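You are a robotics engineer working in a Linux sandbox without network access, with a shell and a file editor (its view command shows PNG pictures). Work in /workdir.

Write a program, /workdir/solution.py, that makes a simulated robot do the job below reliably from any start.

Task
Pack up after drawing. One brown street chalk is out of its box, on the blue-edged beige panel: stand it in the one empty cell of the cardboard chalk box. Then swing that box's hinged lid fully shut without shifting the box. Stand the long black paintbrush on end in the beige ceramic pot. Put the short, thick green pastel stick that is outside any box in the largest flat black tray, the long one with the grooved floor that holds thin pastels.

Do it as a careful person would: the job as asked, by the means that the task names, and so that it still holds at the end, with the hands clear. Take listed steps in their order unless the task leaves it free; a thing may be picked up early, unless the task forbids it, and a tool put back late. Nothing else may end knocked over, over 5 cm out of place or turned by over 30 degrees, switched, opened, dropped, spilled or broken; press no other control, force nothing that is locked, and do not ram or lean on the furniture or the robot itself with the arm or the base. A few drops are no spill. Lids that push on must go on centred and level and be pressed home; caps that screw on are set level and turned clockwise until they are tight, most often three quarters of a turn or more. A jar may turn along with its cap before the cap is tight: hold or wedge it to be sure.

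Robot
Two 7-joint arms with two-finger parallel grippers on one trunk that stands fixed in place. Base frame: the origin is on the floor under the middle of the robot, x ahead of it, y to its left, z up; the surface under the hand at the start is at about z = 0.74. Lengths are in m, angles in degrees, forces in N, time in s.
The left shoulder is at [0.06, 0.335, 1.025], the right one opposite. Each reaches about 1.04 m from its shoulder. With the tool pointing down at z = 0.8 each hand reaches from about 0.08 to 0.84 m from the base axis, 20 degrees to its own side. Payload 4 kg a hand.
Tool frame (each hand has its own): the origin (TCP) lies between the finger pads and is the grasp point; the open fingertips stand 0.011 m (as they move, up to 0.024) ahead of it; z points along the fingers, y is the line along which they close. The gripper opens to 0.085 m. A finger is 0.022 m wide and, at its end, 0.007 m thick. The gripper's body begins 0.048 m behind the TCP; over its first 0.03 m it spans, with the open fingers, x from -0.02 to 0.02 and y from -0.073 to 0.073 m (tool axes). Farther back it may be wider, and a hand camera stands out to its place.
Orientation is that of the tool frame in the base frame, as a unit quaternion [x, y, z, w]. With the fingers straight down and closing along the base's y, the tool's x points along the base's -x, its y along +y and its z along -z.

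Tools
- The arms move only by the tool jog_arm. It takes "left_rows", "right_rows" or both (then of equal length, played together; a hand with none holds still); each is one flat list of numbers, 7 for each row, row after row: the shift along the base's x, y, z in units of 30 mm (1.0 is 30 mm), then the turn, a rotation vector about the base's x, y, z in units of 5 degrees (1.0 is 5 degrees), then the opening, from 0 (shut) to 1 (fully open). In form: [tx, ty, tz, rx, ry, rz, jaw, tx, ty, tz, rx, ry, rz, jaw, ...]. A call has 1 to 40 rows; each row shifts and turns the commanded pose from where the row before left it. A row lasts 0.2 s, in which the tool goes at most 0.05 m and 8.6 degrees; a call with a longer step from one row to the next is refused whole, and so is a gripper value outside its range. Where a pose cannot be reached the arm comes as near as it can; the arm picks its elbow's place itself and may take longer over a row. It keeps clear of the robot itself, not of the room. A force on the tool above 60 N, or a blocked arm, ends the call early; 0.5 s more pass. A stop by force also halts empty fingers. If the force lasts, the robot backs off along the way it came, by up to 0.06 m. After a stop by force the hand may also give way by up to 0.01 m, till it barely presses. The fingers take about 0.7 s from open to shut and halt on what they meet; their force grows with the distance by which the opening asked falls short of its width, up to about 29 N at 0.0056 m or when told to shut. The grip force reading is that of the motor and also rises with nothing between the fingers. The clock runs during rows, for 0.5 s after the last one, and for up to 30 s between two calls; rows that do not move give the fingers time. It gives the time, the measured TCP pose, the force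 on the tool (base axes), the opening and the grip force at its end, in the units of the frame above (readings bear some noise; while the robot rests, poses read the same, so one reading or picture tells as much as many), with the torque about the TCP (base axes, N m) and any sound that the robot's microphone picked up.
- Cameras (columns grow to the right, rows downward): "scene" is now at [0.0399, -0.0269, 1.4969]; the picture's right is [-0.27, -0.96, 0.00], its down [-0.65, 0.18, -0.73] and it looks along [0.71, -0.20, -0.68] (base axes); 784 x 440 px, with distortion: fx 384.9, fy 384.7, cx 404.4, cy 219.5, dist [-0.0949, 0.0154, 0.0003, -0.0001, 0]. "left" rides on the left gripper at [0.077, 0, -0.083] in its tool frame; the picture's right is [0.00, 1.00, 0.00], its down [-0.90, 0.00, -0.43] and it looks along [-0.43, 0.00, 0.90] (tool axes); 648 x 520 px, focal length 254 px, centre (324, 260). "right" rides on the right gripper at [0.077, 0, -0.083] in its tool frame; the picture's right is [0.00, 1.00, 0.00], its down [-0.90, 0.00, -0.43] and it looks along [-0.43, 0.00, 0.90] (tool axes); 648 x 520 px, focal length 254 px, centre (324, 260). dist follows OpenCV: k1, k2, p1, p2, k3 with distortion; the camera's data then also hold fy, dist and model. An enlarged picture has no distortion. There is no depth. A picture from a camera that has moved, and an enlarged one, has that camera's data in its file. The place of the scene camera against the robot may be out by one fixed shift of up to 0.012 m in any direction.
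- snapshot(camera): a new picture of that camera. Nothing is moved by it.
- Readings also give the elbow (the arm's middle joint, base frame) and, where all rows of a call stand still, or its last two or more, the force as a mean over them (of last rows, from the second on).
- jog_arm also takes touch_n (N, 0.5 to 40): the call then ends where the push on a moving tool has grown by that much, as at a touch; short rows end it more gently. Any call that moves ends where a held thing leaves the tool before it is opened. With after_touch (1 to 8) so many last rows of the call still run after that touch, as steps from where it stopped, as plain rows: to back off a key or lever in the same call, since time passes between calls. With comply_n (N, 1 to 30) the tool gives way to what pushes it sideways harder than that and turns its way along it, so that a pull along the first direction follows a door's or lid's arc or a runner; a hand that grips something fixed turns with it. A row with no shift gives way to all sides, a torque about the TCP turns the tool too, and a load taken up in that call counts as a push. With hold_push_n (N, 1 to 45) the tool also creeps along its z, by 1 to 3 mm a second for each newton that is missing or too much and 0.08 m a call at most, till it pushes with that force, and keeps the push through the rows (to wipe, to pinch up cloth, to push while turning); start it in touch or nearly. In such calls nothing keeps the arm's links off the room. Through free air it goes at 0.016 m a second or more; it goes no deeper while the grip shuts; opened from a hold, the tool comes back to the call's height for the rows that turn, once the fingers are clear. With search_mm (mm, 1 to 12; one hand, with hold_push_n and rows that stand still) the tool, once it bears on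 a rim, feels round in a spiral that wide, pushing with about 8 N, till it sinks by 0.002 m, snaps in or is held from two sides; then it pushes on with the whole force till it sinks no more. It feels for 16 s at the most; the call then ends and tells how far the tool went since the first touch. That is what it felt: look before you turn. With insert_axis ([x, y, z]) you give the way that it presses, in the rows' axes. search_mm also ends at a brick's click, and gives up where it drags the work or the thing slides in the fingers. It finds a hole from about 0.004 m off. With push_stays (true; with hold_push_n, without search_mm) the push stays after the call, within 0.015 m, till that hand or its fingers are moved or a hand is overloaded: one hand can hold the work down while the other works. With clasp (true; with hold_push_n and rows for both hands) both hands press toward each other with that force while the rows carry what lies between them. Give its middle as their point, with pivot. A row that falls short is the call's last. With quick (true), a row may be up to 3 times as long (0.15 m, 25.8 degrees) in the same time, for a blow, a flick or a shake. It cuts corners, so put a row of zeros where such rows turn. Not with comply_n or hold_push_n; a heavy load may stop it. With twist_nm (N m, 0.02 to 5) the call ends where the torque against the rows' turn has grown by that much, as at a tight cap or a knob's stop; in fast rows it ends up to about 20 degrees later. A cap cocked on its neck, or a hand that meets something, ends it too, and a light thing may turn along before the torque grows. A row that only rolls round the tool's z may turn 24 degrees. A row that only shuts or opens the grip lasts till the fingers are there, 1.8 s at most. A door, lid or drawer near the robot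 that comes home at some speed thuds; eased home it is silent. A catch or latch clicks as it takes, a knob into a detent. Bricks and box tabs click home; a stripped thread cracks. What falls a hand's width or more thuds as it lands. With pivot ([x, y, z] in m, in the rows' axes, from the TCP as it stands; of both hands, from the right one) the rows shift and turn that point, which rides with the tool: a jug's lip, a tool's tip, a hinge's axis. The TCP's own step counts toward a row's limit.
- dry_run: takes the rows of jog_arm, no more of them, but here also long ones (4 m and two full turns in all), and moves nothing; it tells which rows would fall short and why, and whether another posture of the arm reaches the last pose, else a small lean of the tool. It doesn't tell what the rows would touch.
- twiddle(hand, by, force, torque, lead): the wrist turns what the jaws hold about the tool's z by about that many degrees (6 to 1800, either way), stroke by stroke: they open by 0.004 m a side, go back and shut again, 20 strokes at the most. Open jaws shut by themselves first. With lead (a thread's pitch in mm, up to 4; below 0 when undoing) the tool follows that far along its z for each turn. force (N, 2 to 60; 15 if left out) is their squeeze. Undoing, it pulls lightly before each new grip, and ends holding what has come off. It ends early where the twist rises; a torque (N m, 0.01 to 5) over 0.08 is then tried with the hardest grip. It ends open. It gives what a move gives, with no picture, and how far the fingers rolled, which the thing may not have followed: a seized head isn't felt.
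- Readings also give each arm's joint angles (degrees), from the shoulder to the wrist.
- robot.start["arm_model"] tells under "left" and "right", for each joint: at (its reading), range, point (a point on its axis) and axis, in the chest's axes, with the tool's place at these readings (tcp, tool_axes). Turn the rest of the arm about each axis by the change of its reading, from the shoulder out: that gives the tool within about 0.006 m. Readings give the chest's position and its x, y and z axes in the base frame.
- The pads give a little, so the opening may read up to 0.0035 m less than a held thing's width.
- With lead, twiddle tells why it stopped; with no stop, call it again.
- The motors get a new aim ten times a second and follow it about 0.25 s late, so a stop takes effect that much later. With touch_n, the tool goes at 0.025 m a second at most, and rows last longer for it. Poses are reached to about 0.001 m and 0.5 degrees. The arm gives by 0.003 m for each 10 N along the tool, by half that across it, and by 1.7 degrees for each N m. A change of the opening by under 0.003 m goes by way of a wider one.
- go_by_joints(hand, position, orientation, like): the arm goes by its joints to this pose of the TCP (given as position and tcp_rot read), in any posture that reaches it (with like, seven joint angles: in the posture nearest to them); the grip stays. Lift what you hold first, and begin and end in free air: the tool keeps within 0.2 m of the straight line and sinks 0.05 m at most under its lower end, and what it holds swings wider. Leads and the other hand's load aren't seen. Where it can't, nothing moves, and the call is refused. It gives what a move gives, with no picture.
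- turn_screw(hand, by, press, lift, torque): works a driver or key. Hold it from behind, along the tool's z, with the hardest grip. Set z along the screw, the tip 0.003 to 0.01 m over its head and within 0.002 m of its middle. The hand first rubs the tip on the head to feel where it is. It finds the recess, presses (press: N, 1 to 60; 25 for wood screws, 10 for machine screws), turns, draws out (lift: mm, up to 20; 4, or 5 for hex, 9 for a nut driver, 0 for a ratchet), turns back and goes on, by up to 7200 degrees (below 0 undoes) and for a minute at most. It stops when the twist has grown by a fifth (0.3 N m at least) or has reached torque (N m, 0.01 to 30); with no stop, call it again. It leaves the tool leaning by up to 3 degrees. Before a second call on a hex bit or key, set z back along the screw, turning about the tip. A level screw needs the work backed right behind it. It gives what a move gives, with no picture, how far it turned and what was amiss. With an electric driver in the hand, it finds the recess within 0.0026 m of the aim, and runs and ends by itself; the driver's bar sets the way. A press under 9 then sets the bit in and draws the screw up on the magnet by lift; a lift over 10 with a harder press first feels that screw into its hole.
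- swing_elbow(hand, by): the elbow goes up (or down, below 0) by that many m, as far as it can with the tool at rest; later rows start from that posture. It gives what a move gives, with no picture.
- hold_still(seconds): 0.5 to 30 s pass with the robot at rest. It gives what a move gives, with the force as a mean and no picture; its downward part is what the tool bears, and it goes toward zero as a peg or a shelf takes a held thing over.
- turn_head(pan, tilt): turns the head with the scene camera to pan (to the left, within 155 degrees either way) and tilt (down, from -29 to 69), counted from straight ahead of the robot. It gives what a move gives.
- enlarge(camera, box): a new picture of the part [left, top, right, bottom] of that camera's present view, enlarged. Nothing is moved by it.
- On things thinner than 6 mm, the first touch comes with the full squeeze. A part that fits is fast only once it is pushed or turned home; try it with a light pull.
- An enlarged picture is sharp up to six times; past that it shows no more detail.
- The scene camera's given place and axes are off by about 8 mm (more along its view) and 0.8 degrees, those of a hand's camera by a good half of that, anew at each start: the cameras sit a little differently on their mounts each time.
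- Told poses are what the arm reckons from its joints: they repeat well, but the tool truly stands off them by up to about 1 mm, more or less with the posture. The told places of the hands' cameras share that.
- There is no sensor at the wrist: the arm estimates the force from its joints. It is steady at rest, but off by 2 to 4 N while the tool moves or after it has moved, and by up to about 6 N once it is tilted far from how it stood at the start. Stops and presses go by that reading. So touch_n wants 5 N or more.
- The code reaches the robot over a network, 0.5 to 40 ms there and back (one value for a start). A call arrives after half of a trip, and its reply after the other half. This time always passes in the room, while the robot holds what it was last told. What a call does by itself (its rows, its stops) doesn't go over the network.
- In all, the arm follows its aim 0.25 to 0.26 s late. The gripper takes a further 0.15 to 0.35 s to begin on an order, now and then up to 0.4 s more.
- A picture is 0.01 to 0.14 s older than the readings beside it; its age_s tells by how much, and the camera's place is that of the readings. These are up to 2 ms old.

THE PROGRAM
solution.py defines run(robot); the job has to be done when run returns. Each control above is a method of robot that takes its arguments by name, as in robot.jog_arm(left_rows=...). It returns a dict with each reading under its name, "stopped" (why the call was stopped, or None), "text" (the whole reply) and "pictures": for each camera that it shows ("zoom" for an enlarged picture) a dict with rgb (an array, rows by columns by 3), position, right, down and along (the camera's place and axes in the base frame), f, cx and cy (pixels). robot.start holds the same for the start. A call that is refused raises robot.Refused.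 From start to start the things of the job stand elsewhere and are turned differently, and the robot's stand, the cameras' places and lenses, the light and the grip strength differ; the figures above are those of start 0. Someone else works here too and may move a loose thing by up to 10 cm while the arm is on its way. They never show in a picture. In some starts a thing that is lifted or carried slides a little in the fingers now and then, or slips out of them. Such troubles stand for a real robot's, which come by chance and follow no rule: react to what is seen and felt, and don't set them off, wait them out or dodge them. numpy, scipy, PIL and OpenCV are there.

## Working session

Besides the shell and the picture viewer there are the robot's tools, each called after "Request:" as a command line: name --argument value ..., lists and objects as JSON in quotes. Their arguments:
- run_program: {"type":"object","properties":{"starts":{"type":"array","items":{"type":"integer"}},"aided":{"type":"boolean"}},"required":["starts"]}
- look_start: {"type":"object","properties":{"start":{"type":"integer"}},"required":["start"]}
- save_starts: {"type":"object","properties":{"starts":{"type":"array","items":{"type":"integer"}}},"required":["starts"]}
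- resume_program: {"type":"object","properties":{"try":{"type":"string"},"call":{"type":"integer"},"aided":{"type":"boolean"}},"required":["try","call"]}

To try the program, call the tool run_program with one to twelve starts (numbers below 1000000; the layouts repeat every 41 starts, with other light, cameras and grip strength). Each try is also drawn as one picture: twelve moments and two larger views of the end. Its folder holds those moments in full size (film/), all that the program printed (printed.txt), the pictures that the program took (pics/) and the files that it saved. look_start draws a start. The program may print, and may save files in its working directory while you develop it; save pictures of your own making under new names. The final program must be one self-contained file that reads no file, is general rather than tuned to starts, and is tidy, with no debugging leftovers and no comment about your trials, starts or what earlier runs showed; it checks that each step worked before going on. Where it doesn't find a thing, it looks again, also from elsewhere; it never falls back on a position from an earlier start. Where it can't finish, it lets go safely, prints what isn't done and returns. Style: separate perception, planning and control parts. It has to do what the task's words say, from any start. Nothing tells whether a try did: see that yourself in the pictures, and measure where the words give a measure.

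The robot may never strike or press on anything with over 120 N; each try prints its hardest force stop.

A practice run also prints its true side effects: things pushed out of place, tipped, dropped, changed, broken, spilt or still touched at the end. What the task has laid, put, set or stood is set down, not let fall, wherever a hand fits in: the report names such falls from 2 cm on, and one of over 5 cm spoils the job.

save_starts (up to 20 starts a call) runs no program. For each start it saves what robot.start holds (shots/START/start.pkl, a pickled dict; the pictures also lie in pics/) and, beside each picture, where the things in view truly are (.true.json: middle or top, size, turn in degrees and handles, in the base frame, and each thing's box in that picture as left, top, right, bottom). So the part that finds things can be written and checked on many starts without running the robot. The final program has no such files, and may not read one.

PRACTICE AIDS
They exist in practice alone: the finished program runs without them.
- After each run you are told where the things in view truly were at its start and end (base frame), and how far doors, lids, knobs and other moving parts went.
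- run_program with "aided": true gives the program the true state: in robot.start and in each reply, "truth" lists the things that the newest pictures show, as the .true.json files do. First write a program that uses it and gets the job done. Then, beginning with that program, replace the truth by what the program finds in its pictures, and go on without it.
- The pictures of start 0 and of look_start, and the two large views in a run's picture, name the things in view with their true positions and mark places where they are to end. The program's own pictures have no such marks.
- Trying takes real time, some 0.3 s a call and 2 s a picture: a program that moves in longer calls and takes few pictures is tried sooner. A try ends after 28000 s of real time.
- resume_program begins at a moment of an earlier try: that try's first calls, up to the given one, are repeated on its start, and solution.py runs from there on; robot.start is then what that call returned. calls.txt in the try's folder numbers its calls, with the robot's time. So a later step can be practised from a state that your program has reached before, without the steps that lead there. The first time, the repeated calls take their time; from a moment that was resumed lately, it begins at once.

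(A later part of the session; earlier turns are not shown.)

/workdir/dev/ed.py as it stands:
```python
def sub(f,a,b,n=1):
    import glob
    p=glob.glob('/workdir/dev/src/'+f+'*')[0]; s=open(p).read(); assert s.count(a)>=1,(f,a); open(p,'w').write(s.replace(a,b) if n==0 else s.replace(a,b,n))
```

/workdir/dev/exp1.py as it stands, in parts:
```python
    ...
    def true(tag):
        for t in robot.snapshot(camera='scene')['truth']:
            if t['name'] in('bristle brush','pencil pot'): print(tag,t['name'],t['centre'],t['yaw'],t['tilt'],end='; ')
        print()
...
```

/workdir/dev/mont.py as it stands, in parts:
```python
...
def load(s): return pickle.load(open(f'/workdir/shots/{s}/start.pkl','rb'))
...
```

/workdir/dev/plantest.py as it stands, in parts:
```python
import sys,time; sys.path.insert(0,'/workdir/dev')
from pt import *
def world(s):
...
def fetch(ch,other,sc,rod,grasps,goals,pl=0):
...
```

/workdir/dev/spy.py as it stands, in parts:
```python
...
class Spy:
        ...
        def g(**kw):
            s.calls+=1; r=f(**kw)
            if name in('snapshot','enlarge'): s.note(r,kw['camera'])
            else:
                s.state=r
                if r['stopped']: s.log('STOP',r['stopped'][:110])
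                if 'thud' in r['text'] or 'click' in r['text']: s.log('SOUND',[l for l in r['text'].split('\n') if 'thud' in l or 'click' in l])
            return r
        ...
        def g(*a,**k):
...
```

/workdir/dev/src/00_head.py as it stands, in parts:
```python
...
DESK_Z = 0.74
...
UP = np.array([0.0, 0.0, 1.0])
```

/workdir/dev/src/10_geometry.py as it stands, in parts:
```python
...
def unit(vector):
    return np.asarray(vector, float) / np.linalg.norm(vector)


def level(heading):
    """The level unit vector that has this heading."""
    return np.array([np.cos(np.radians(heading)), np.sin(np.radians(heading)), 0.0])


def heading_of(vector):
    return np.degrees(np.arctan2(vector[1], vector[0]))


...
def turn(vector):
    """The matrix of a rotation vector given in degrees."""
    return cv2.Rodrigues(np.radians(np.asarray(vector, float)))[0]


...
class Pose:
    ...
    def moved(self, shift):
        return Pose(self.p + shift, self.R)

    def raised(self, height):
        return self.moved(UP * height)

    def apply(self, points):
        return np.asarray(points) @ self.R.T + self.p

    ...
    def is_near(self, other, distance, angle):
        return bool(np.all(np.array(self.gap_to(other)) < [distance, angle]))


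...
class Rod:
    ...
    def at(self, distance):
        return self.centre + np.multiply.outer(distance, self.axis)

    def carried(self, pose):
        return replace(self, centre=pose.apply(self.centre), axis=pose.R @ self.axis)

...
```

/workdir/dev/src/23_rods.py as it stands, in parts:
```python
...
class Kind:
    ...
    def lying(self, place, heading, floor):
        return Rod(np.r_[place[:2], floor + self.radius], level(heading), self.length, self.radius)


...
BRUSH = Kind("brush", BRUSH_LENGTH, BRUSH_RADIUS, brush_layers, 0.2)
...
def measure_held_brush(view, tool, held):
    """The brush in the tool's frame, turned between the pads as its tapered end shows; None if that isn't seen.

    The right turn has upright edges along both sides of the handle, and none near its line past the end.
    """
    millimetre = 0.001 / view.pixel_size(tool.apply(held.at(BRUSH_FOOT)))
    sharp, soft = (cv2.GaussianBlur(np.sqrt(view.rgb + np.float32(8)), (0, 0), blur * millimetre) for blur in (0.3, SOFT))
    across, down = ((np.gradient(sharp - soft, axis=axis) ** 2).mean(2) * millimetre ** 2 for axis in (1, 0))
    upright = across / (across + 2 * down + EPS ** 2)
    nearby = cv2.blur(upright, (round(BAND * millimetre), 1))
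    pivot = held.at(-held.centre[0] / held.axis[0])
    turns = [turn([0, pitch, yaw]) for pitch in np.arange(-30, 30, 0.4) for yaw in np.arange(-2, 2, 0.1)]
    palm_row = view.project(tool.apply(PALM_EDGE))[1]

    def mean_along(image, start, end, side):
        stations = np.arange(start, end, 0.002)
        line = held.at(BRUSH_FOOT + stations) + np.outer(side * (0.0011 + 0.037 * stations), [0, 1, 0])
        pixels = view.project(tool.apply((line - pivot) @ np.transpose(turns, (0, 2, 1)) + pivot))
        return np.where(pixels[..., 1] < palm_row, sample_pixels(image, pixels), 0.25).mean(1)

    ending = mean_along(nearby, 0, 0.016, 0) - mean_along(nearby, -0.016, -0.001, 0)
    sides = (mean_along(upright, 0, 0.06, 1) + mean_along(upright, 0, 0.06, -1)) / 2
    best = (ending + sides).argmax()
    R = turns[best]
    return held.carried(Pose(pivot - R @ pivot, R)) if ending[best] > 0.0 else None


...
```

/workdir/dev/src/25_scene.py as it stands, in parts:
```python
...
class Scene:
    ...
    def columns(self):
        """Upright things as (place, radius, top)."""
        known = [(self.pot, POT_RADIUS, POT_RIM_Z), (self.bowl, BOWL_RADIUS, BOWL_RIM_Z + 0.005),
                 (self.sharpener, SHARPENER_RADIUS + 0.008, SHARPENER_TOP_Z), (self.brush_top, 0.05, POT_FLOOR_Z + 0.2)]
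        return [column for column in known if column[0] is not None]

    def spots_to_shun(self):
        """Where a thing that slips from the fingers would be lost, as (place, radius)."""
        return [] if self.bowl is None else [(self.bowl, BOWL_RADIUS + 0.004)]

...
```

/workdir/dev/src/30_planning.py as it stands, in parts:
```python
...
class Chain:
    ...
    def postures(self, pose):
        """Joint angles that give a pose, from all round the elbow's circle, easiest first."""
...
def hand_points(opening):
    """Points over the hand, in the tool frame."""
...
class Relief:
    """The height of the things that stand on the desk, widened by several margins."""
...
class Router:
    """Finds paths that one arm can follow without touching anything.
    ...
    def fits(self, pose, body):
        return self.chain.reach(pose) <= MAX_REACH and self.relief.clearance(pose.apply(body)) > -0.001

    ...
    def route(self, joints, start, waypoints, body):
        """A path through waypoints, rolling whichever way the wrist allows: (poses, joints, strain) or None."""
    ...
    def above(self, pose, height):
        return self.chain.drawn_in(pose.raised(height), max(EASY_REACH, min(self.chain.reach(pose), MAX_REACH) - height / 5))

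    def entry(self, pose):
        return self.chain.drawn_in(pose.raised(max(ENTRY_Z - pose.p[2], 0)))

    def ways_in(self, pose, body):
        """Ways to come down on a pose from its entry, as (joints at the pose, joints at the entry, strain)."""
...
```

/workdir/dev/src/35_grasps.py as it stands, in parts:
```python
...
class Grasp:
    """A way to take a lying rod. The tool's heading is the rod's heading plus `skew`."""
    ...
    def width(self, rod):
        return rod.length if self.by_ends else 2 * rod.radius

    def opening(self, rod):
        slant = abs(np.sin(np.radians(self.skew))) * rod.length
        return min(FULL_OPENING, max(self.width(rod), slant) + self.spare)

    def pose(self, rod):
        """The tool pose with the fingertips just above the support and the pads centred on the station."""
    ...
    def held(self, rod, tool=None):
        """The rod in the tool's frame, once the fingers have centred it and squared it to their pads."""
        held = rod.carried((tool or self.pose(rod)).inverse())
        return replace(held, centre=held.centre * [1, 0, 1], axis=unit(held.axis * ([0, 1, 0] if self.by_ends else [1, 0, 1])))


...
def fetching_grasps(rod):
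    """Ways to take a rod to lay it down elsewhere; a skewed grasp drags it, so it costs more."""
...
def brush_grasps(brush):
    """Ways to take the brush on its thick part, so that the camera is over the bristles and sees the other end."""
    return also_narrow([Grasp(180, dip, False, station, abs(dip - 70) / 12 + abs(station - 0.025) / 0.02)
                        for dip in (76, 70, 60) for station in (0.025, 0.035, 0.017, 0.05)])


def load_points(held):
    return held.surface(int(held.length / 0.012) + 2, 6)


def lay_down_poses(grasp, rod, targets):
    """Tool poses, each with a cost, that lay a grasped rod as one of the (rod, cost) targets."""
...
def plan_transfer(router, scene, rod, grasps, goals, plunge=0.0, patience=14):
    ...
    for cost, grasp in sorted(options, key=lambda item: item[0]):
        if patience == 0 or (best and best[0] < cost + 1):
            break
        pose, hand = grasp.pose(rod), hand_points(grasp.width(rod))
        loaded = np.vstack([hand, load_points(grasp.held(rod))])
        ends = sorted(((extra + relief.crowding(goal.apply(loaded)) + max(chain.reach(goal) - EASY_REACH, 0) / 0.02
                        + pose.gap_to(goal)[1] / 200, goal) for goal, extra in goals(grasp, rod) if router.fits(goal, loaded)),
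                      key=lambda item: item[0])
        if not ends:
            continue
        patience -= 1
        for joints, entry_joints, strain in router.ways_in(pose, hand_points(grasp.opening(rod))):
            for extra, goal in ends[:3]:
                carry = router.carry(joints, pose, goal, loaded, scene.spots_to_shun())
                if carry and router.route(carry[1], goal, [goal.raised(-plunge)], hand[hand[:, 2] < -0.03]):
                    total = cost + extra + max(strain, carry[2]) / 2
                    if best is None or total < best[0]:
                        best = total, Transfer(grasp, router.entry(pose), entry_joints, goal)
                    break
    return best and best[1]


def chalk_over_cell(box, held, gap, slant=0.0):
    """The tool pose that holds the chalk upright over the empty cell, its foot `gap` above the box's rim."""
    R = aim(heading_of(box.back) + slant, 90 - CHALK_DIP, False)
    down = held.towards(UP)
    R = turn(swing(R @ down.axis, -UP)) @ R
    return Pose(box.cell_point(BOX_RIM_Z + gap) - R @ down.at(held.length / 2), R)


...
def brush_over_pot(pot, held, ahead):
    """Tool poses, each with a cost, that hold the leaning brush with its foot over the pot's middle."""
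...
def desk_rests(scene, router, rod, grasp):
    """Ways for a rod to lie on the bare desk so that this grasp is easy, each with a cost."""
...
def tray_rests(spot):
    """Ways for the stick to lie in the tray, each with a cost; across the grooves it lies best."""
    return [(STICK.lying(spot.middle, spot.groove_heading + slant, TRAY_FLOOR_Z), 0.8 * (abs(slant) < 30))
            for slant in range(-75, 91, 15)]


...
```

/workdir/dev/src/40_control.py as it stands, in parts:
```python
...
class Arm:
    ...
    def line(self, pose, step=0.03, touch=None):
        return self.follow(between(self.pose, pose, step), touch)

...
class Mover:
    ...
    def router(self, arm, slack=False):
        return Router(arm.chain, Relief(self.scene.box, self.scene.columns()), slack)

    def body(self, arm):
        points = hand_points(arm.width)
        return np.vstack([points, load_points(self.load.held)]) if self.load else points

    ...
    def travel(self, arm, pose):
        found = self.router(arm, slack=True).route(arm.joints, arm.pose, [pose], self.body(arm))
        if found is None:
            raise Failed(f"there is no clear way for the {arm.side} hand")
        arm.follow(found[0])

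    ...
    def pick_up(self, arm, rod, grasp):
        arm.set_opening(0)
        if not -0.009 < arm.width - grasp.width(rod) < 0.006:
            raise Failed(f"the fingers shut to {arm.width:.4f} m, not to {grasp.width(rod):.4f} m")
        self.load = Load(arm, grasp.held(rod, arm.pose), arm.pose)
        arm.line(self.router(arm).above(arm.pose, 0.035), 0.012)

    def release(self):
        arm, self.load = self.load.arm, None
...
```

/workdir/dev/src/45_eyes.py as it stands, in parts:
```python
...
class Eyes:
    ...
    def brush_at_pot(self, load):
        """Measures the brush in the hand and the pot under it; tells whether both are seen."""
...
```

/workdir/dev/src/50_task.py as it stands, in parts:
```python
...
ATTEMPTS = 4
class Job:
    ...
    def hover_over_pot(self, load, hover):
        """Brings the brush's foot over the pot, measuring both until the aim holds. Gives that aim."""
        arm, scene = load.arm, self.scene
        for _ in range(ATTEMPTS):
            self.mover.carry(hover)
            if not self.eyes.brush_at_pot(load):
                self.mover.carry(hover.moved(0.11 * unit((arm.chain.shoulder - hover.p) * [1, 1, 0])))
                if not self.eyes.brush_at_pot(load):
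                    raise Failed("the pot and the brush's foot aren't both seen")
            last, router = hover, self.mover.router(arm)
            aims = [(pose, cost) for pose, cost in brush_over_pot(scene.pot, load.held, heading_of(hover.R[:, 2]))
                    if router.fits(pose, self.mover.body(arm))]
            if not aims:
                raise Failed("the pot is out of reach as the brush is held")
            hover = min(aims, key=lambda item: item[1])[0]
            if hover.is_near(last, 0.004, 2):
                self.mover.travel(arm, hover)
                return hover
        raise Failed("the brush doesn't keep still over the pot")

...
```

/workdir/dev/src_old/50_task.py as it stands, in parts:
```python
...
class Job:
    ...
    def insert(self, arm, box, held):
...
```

```bash
cd /workdir/dev; python3 - <<'E'
from ed import sub
sub('23','(0.3, SOFT)','(0.3, 1.2)'); sub('23','EPS ** 2','0.2 ** 2'); sub('23','round(BAND * millimetre)','round(7 * millimetre)')
sub('23','''    best = (ending + sides).argmax()
    R = turns[best]
    return held.carried(Pose(pivot - R @ pivot, R)) if ending[best] > 0.0 else None''','''    R = turns[(ending + sides).argmax()]
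    return held.carried(Pose(pivot - R @ pivot, R)) if (ending + sides).max() > 1.0 else None''')
sub('30','''    def entry(self, pose):''','''    def lifted(self, pose, body):
        """Just above a pose, and as far aside as it takes to free a load from a tall thing beside it; else None."""
        shifts = [0.0, *(distance * level(heading) for distance in np.arange(0.005, 0.05, 0.005) for heading in range(0, 360, 20))]
        return next((above for above in (self.above(pose.moved(shift), 0.035) for shift in shifts) if self.fits(above, body)), None)

    def entry(self, pose):''')
sub('35','''        if not ends:
            continue
        patience -= 1
        for joints, entry_joints, strain in router.ways_in(pose, hand_points(grasp.opening(rod))):
            for extra, goal in ends[:3]:
                carry = router.carry(joints, pose, goal, loaded, scene.spots_to_shun())
''','''        lifted = router.lifted(pose, loaded) if ends else None
        if lifted is None:
            continue
        patience -= 1
        for joints, entry_joints, strain in router.ways_in(pose, hand_points(grasp.opening(rod))):
            lift = router.route(joints, pose, [lifted], hand)
            for extra, goal in ends[:3] if lift else ():
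                carry = router.carry(lift[1], lifted, goal, loaded, scene.spots_to_shun())
''')
sub('40','''        arm.line(self.router(arm).above(arm.pose, 0.035), 0.012)

    def release''','''        arm.line(self.router(arm).lifted(arm.pose, self.body(arm)) or arm.pose.raised(0.035), 0.012)

    def release''')
sub('50','''        arm, scene = load.arm, self.scene
        for _ in range(ATTEMPTS):
            self.mover.carry(hover)
            if not self.eyes.brush_at_pot(load):
                self.mover.carry(hover.moved(0.11 * unit((arm.chain.shoulder - hover.p) * [1, 1, 0])))
''','''        arm, scene = load.arm, self.scene
        self.mover.carry(hover)
        for _ in range(ATTEMPTS):
            if not self.eyes.brush_at_pot(load):
                arm.line(hover.moved(0.11 * unit((arm.chain.shoulder - hover.p) * [1, 1, 0])), 0.015)
''')
sub('50','''            if hover.is_near(last, 0.004, 2):
                self.mover.travel(arm, hover)
                return hover''','''            arm.line(hover, 0.015)
            if hover.is_near(last, 0.006, 3):
                return hover''')
E
cat > movetest.py <<'E'
import sys; sys.path.insert(0,'/workdir/dev')
from plantest import *
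what=sys.argv[1]; seed=int(sys.argv[2]); N=int(sys.argv[3]); tight=float(sys.argv[4]); rng=np.random.default_rng(seed); tot=0
def gap(sc,r,sh):
    P=r.at(np.linspace(-.5,.5,23)*r.length); g={}
    g['bowl']=np.linalg.norm((P-sc.bowl)[:,:2],axis=1).min()-0.053
    g['pot']=np.linalg.norm((P-sc.pot)[:,:2],axis=1).min()-0.0365
    def rect(c,yaw,hx,hy):
        l=(P-c)@turn(UP*yaw); return np.hypot(np.maximum(abs(l[:,0])-hx,0),np.maximum(abs(l[:,1])-hy,0)).min()
    g['box']=rect(sc.box.pose.p,-135,.075,.058); g['sharp']=rect(sc.sharpener,-135,.055,.04); g['paddle']=rect(np.array([.659,-.037,0])+sh,-132,.09,.015)+0.03*(1 if 0 else 0)
    if min(g.values())<r.radius: return None
    del g['paddle']; k=min(g,key=g.get); return k,g[k]-r.radius
n=0
while n<N:
    s=int(rng.integers(30)); L,R,sc,rods,st=world(s); r=rods[what]; sh=sc.bowl-[0.799,-0.156,0.8]
    for _ in range(3):
        q=replace(r,centre=r.centre+rng.uniform(0.04,0.1)*level(rng.uniform(0,360)),axis=level(heading_of(r.axis)+rng.uniform(-15,15))); g=gap(sc,q,sh)
        if g is None: continue
        tot+=1
        if g[1]>tight: continue
        n+=1; ah=heading_of(sc.pot-R.shoulder)
        if what=='chalk': o=fetch(L,R,sc,q,standing_grasps,lambda g,r:[(chalk_over_cell(sc.box,g.held(r),0.04),0)],0.09)
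        else:
            sc.box.lid_angle=0
            if what=='brush': o=fetch(R,L,sc,q,brush_grasps,lambda g,r:brush_over_pot(sc.pot,g.held(r),ah),0.11)
            else:
                sc.brush_top=sc.pot+0.05*level(ah); rests=tray_rests(sc.tray_spot); o=fetch(R,L,sc,q,fetching_grasps,lambda g,r:lay_down_poses(g,r,rests))
        print(s,q.centre[:2].round(3),round(heading_of(q.axis)),g[0],round(g[1]*1000),o,flush=True)
print('of',tot)
E
(timeout 550 python3 movetest.py brush 1 24 0.045 > /tmp/a.txt & timeout 550 python3 movetest.py stick 1 24 0.03 > /tmp/b.txt; wait); cut -c1-110 /tmp/a.txt /tmp/b.txt
```

```text
7 [ 0.771 -0.076] -131 bowl 15 relay(180,60,1,-0.090,0.026) h43 d60 r0.455  [ 0.52 -0.09] then (180,70,0,0.025
26 [ 0.651 -0.204] -121 sharp 8 relay(0,90,0,0.015,0.026) h163 d90 r0.527  [ 0.58 -0.21] then (180,70,0,0.017,
13 [ 0.7   -0.214] -127 sharp 8 relay(0,80,0,0.060,0.026) h163 d80 r0.538  [ 0.58 -0.21] then (180,70,0,0.025,
20 [ 0.689 -0.096] -125 sharp 16 relay(0,90,0,0.015,0.026) h-116 d90 r0.542  [ 0.52 -0.03] then (180,70,0,0.01
14 [ 0.705 -0.216] -145 bowl 4 relay(180,80,1,0.030,0.026) h-17 d80 r0.465  [ 0.58 -0.21] then (180,70,0,0.025
20 [ 0.693 -0.119] -142 sharp 25 relay(0,90,0,0.000,0.026) h145 d90 r0.578  [ 0.58 -0.09] then (180,70,0,0.025
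20 [ 0.778 -0.062] -139 bowl 23 relay(180,80,1,0.090,0.026) h-9 d80 r0.472  [ 0.61 -0.12] then (180,70,0,0.025
16 [ 0.648 -0.133] -136 sharp 37 relay(180,80,1,0.000,0.026) h43 d80 r0.465  [ 0.52 -0.09] then (180,70,0,0.02
16 [ 0.632 -0.168] -134 sharp 22 relay(0,80,0,0.000,0.026) h-137 d80 r0.576  [ 0.52 -0.09] then (180,70,0,0.02
16 [ 0.617 -0.167] -123 sharp 11 relay(0,70,0,0.000,0.026) h-137 d70 r0.625  [ 0.52 -0.09] then (180,70,0,0.02
23 [ 0.727 -0.181] -135 bowl 25 relay(0,80,0,0.090,0.026) h164 d80 r0.510  [ 0.58 -0.21] then (180,70,0,0.025,
8 [ 0.731 -0.103] -124 bowl 27 RELAY-OTHERNONE 1s
10 [ 0.711 -0.144] -129 sharp 15 relay(0,80,1,0.060,0.013) h-137 d80 r0.523  [ 0.52 -0.09] then (180,70,0,0.02
24 [ 0.592 -0.155] 143 sharp 41 (180,70,0,0.025,0.026) h13 d28 r0.662  3s
23 [ 0.722 -0.18 ] -131 bowl 29 relay(0,80,0,0.090,0.026) h164 d80 r0.510  [ 0.58 -0.21] then (180,70,0,0.025,
0 [ 0.742 -0.139] -113 bowl 1 RELAY-OTHERNONE 2s
1 [ 0.774 -0.085] -143 bowl 12 RELAY-OTHERNONE 2s
2 [ 0.737 -0.127] -146 bowl 1 relay(0,80,0,0.090,0.026) h170 d80 r0.524  [ 0.58 -0.15] then (180,70,0,0.017,0.
2 [ 0.649 -0.156] -144 bowl 29 relay(0,90,0,0.000,0.026) h-137 d90 r0.521  [ 0.52 -0.09] then (180,70,0,0.025,
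2 [ 0.66  -0.142] -147 bowl 29 (180,76,0,0.017,0.026) h8 d22 r0.627  1s
10 [ 0.752 -0.115] -133 bowl 3 RELAY-OTHERNONE 2s
10 [ 0.764 -0.068] -135 bowl 28 relay(180,60,1,-0.090,0.026) h43 d60 r0.457  [ 0.52 -0.09] then (180,70,0,0.02
12 [ 0.771 -0.065] 25 bowl 36 relay(0,70,0,-0.090,0.026) h-10 d70 r0.394  [ 0.58 -0.15] then NONE 7s
3 [ 0.772 -0.112] -128 bowl 40 relay(180,60,1,-0.090,0.026) h39 d60 r0.466  [ 0.55 -0.12] then (180,70,0,0.025
of 52
12 [0.522 0.113] 123 box 23 (266,80,1,0.000,0.026) h-0 d80 r0.715  2s
8 [0.584 0.022] -128 box 21 (180,70,1,0.000,0.026) h30 d70 r0.689  2s
24 [0.557 0.059] 35 box 14 (0,70,1,0.000,0.026) h30 d70 r0.687  4s
1 [0.61  0.215] 83 box 13 RELAY-OTHER(244,28,1,0.000,0.026) h-58 d28 r0.306  [0.49 0.12] then (0,70,1,0.000,0.
18 [0.555 0.173] -37 box 16 (0,80,1,0.000,0.026) h-15 d80 r0.716  2s
12 [0.587 0.043] 117 box 16 (282,60,1,0.000,0.026) h15 d60 r0.625  7s
5 [ 0.62  -0.002] -92 box 18 (180,80,1,0.000,0.026) h-0 d80 r0.716  2s
1 [0.524 0.09 ] 90 box 27 (274,80,1,0.000,0.026) h-0 d80 r0.715  3s
21 [0.597 0.044] -6 box 3 RELAY-OTHERNONE 4s
8 [0.592 0.016] -146 box 20 (180,70,1,0.000,0.026) h30 d70 r0.689  3s
8 [0.585 0.023] -129 box 20 (180,70,1,0.000,0.026) h30 d70 r0.689  1s
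12 [0.614 0.014] 120 box 19 (274,70,1,0.000,0.026) h15 d70 r0.671  3s
18 [0.567 0.19 ] -47 box 19 (15,70,1,0.000,0.026) h-15 d70 r0.664  2s
24 [0.575 0.049] 17 box 11 (0,60,1,0.000,0.013) h-0 d60 r0.612  13s
9 [0.513 0.107] 159 box 23 (180,80,1,0.000,0.026) h-15 d80 r0.716  2s
16 [0.569 0.06 ] -68 box 17 (102,70,1,0.000,0.026) h15 d70 r0.667  2s
22 [0.516 0.094] -169 box 22 (180,70,1,0.000,0.026) h15 d70 r0.672  2s
22 [0.528 0.121] -178 box 4 (180,28,1,0.000,0.026) h-0 d28 r0.500  7s
11 [0.536 0.125] 138 box 1 (195,70,1,0.000,0.026) h-15 d70 r0.664  2s
8 [0.537 0.089] -150 box 7 (180,70,1,0.000,0.026) h30 d70 r0.689  1s
8 [ 0.614 -0.   ] -144 box 18 (180,70,1,0.000,0.026) h30 d70 r0.689  1s
19 [0.55  0.163] 107 box 14 (195,80,1,0.000,0.026) h-15 d80 r0.715  2s
21 [0.548 0.09 ] 1 box 4 (30,80,1,0.000,0.026) h0 d80 r0.715  2s
22 [0.508 0.104] -171 box 24 (180,70,1,0.000,0.026) h15 d70 r0.672  2s
of 211
```

```bash
cd /workdir/dev; cat > /tmp/t3.py <<'E'
import sys; sys.path.insert(0,'/workdir/dev')
from plantest import *
for s,c,h in((8,[0.731,-0.103],-124),(1,[0.774,-0.085],-143),(10,[0.752,-0.115],-133),(0,[0.742,-0.139],-113)):
    L,R,sc,rods,st=world(s); sc.box.lid_angle=0; rod=BRUSH.lying(np.array(c),h,DESK_Z); rt=Router(R,Relief(sc.box,sc.columns()))
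    rests=desk_rests(sc,rt,rod,min(brush_grasps(rod),key=lambda g:g.cost)); print(s,'rests',len(rests))
    n=0
    for g in sorted(fetching_grasps(rod),key=lambda g:g.cost):
        pose,body=g.pose(rod),hand_points(g.opening(rod))
        if rt.fits(pose,body) and pose.apply(body)[:,2].min()>rod.foot_z:
            loaded=np.vstack([hand_points(g.width(rod)),load_points(g.held(rod))]); lf=rt.lifted(pose,loaded); W=list(rt.ways_in(pose,body)); n+=1
            if n<8: print('  ',g.skew,g.dip,g.camera_up,round(g.station,3),g.spare,'lift',lf and (lf.p-pose.p).round(3),'ways',len(W),'post',len(R.postures(pose)))
    print('  n',n)
E
python3 /tmp/t3.py
```

```text
8 rests 36
  n 0
1 rests 36
  n 0
10 rests 36
  n 0
0 rests 36
  n 0
```

```bash
cd /workdir/dev; cat > /tmp/t3.py <<'E'
import sys; sys.path.insert(0,'/workdir/dev')
from plantest import *
L,R,sc,rods,st=world(8); sc.box.lid_angle=0
rel=Relief(sc.box,sc.columns()); rel2=Relief(sc.box,[(c,r-0.004,t-0.004) for c,r,t in sc.columns()])
rng=np.random.default_rng(0); res=[]
for k in range(60):
    h=rng.uniform(-147,-117); n=level(h-90); c=sc.bowl+n*rng.uniform(0.059,0.095)+level(h)*rng.uniform(-0.045,0.05)
    if rng.random()<.3: h+=180
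    rod=BRUSH.lying(c,h,DESK_Z); o=[]
    for rl,sts,spare in((rel,(-.09,.075,.09),.013),(rel,(-.09,.075,.09),.006),(rel,(-.1,-.09,.075,.09,.1),.013),(rel2,(-.09,.075,.09),.013),(rel2,(-.1,-.09,.075,.09,.1),.006)):
        ok=0
        for ch in(R,L):
            rt=Router(ch,rl)
            for g in(Grasp(sk,dip,cu,s,0,spare) for sk in(0,180) for dip in(28,40,50,60,70,80,90) for cu in(0,1) for s in(*sts,0.06,-.075,.045)):
                if rt.fits(g.pose(rod),hand_points(g.opening(rod))): ok=1;break
            if ok: break
        o.append(ok)
    res.append(o)
    if not o[-1]: print(c[:2].round(3),round(h))
print(np.mean(res,0))
E
python3 /tmp/t3.py; python3 - <<'E'
import json,glob
for f in glob.glob('/workdir/shots/0/*scene*.true.json')+glob.glob('/workdir/shots/0/pics/*scene*.true.json'):
    T=json.load(open(f)); T=T if isinstance(T,list) else T.get('things',T)
    for t in T:
        if t['name'] in('water bowl','electric pencil sharpener','sanding paddle','eraser'): print(t)
E
```

```text
[ 0.75  -0.112] -126
[0.7833 0.7667 0.9333 0.9667 0.9833]
{'name': 'electric pencil sharpener', 'centre': [0.601, -0.297, 0.801], 'size': [0.092, 0.1, 0.122], 'yaw': -135.0, 'tilt': 0, 'foot_top_z': [0.74, 0.862], 'box': [428, 231, 481, 299]}
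```

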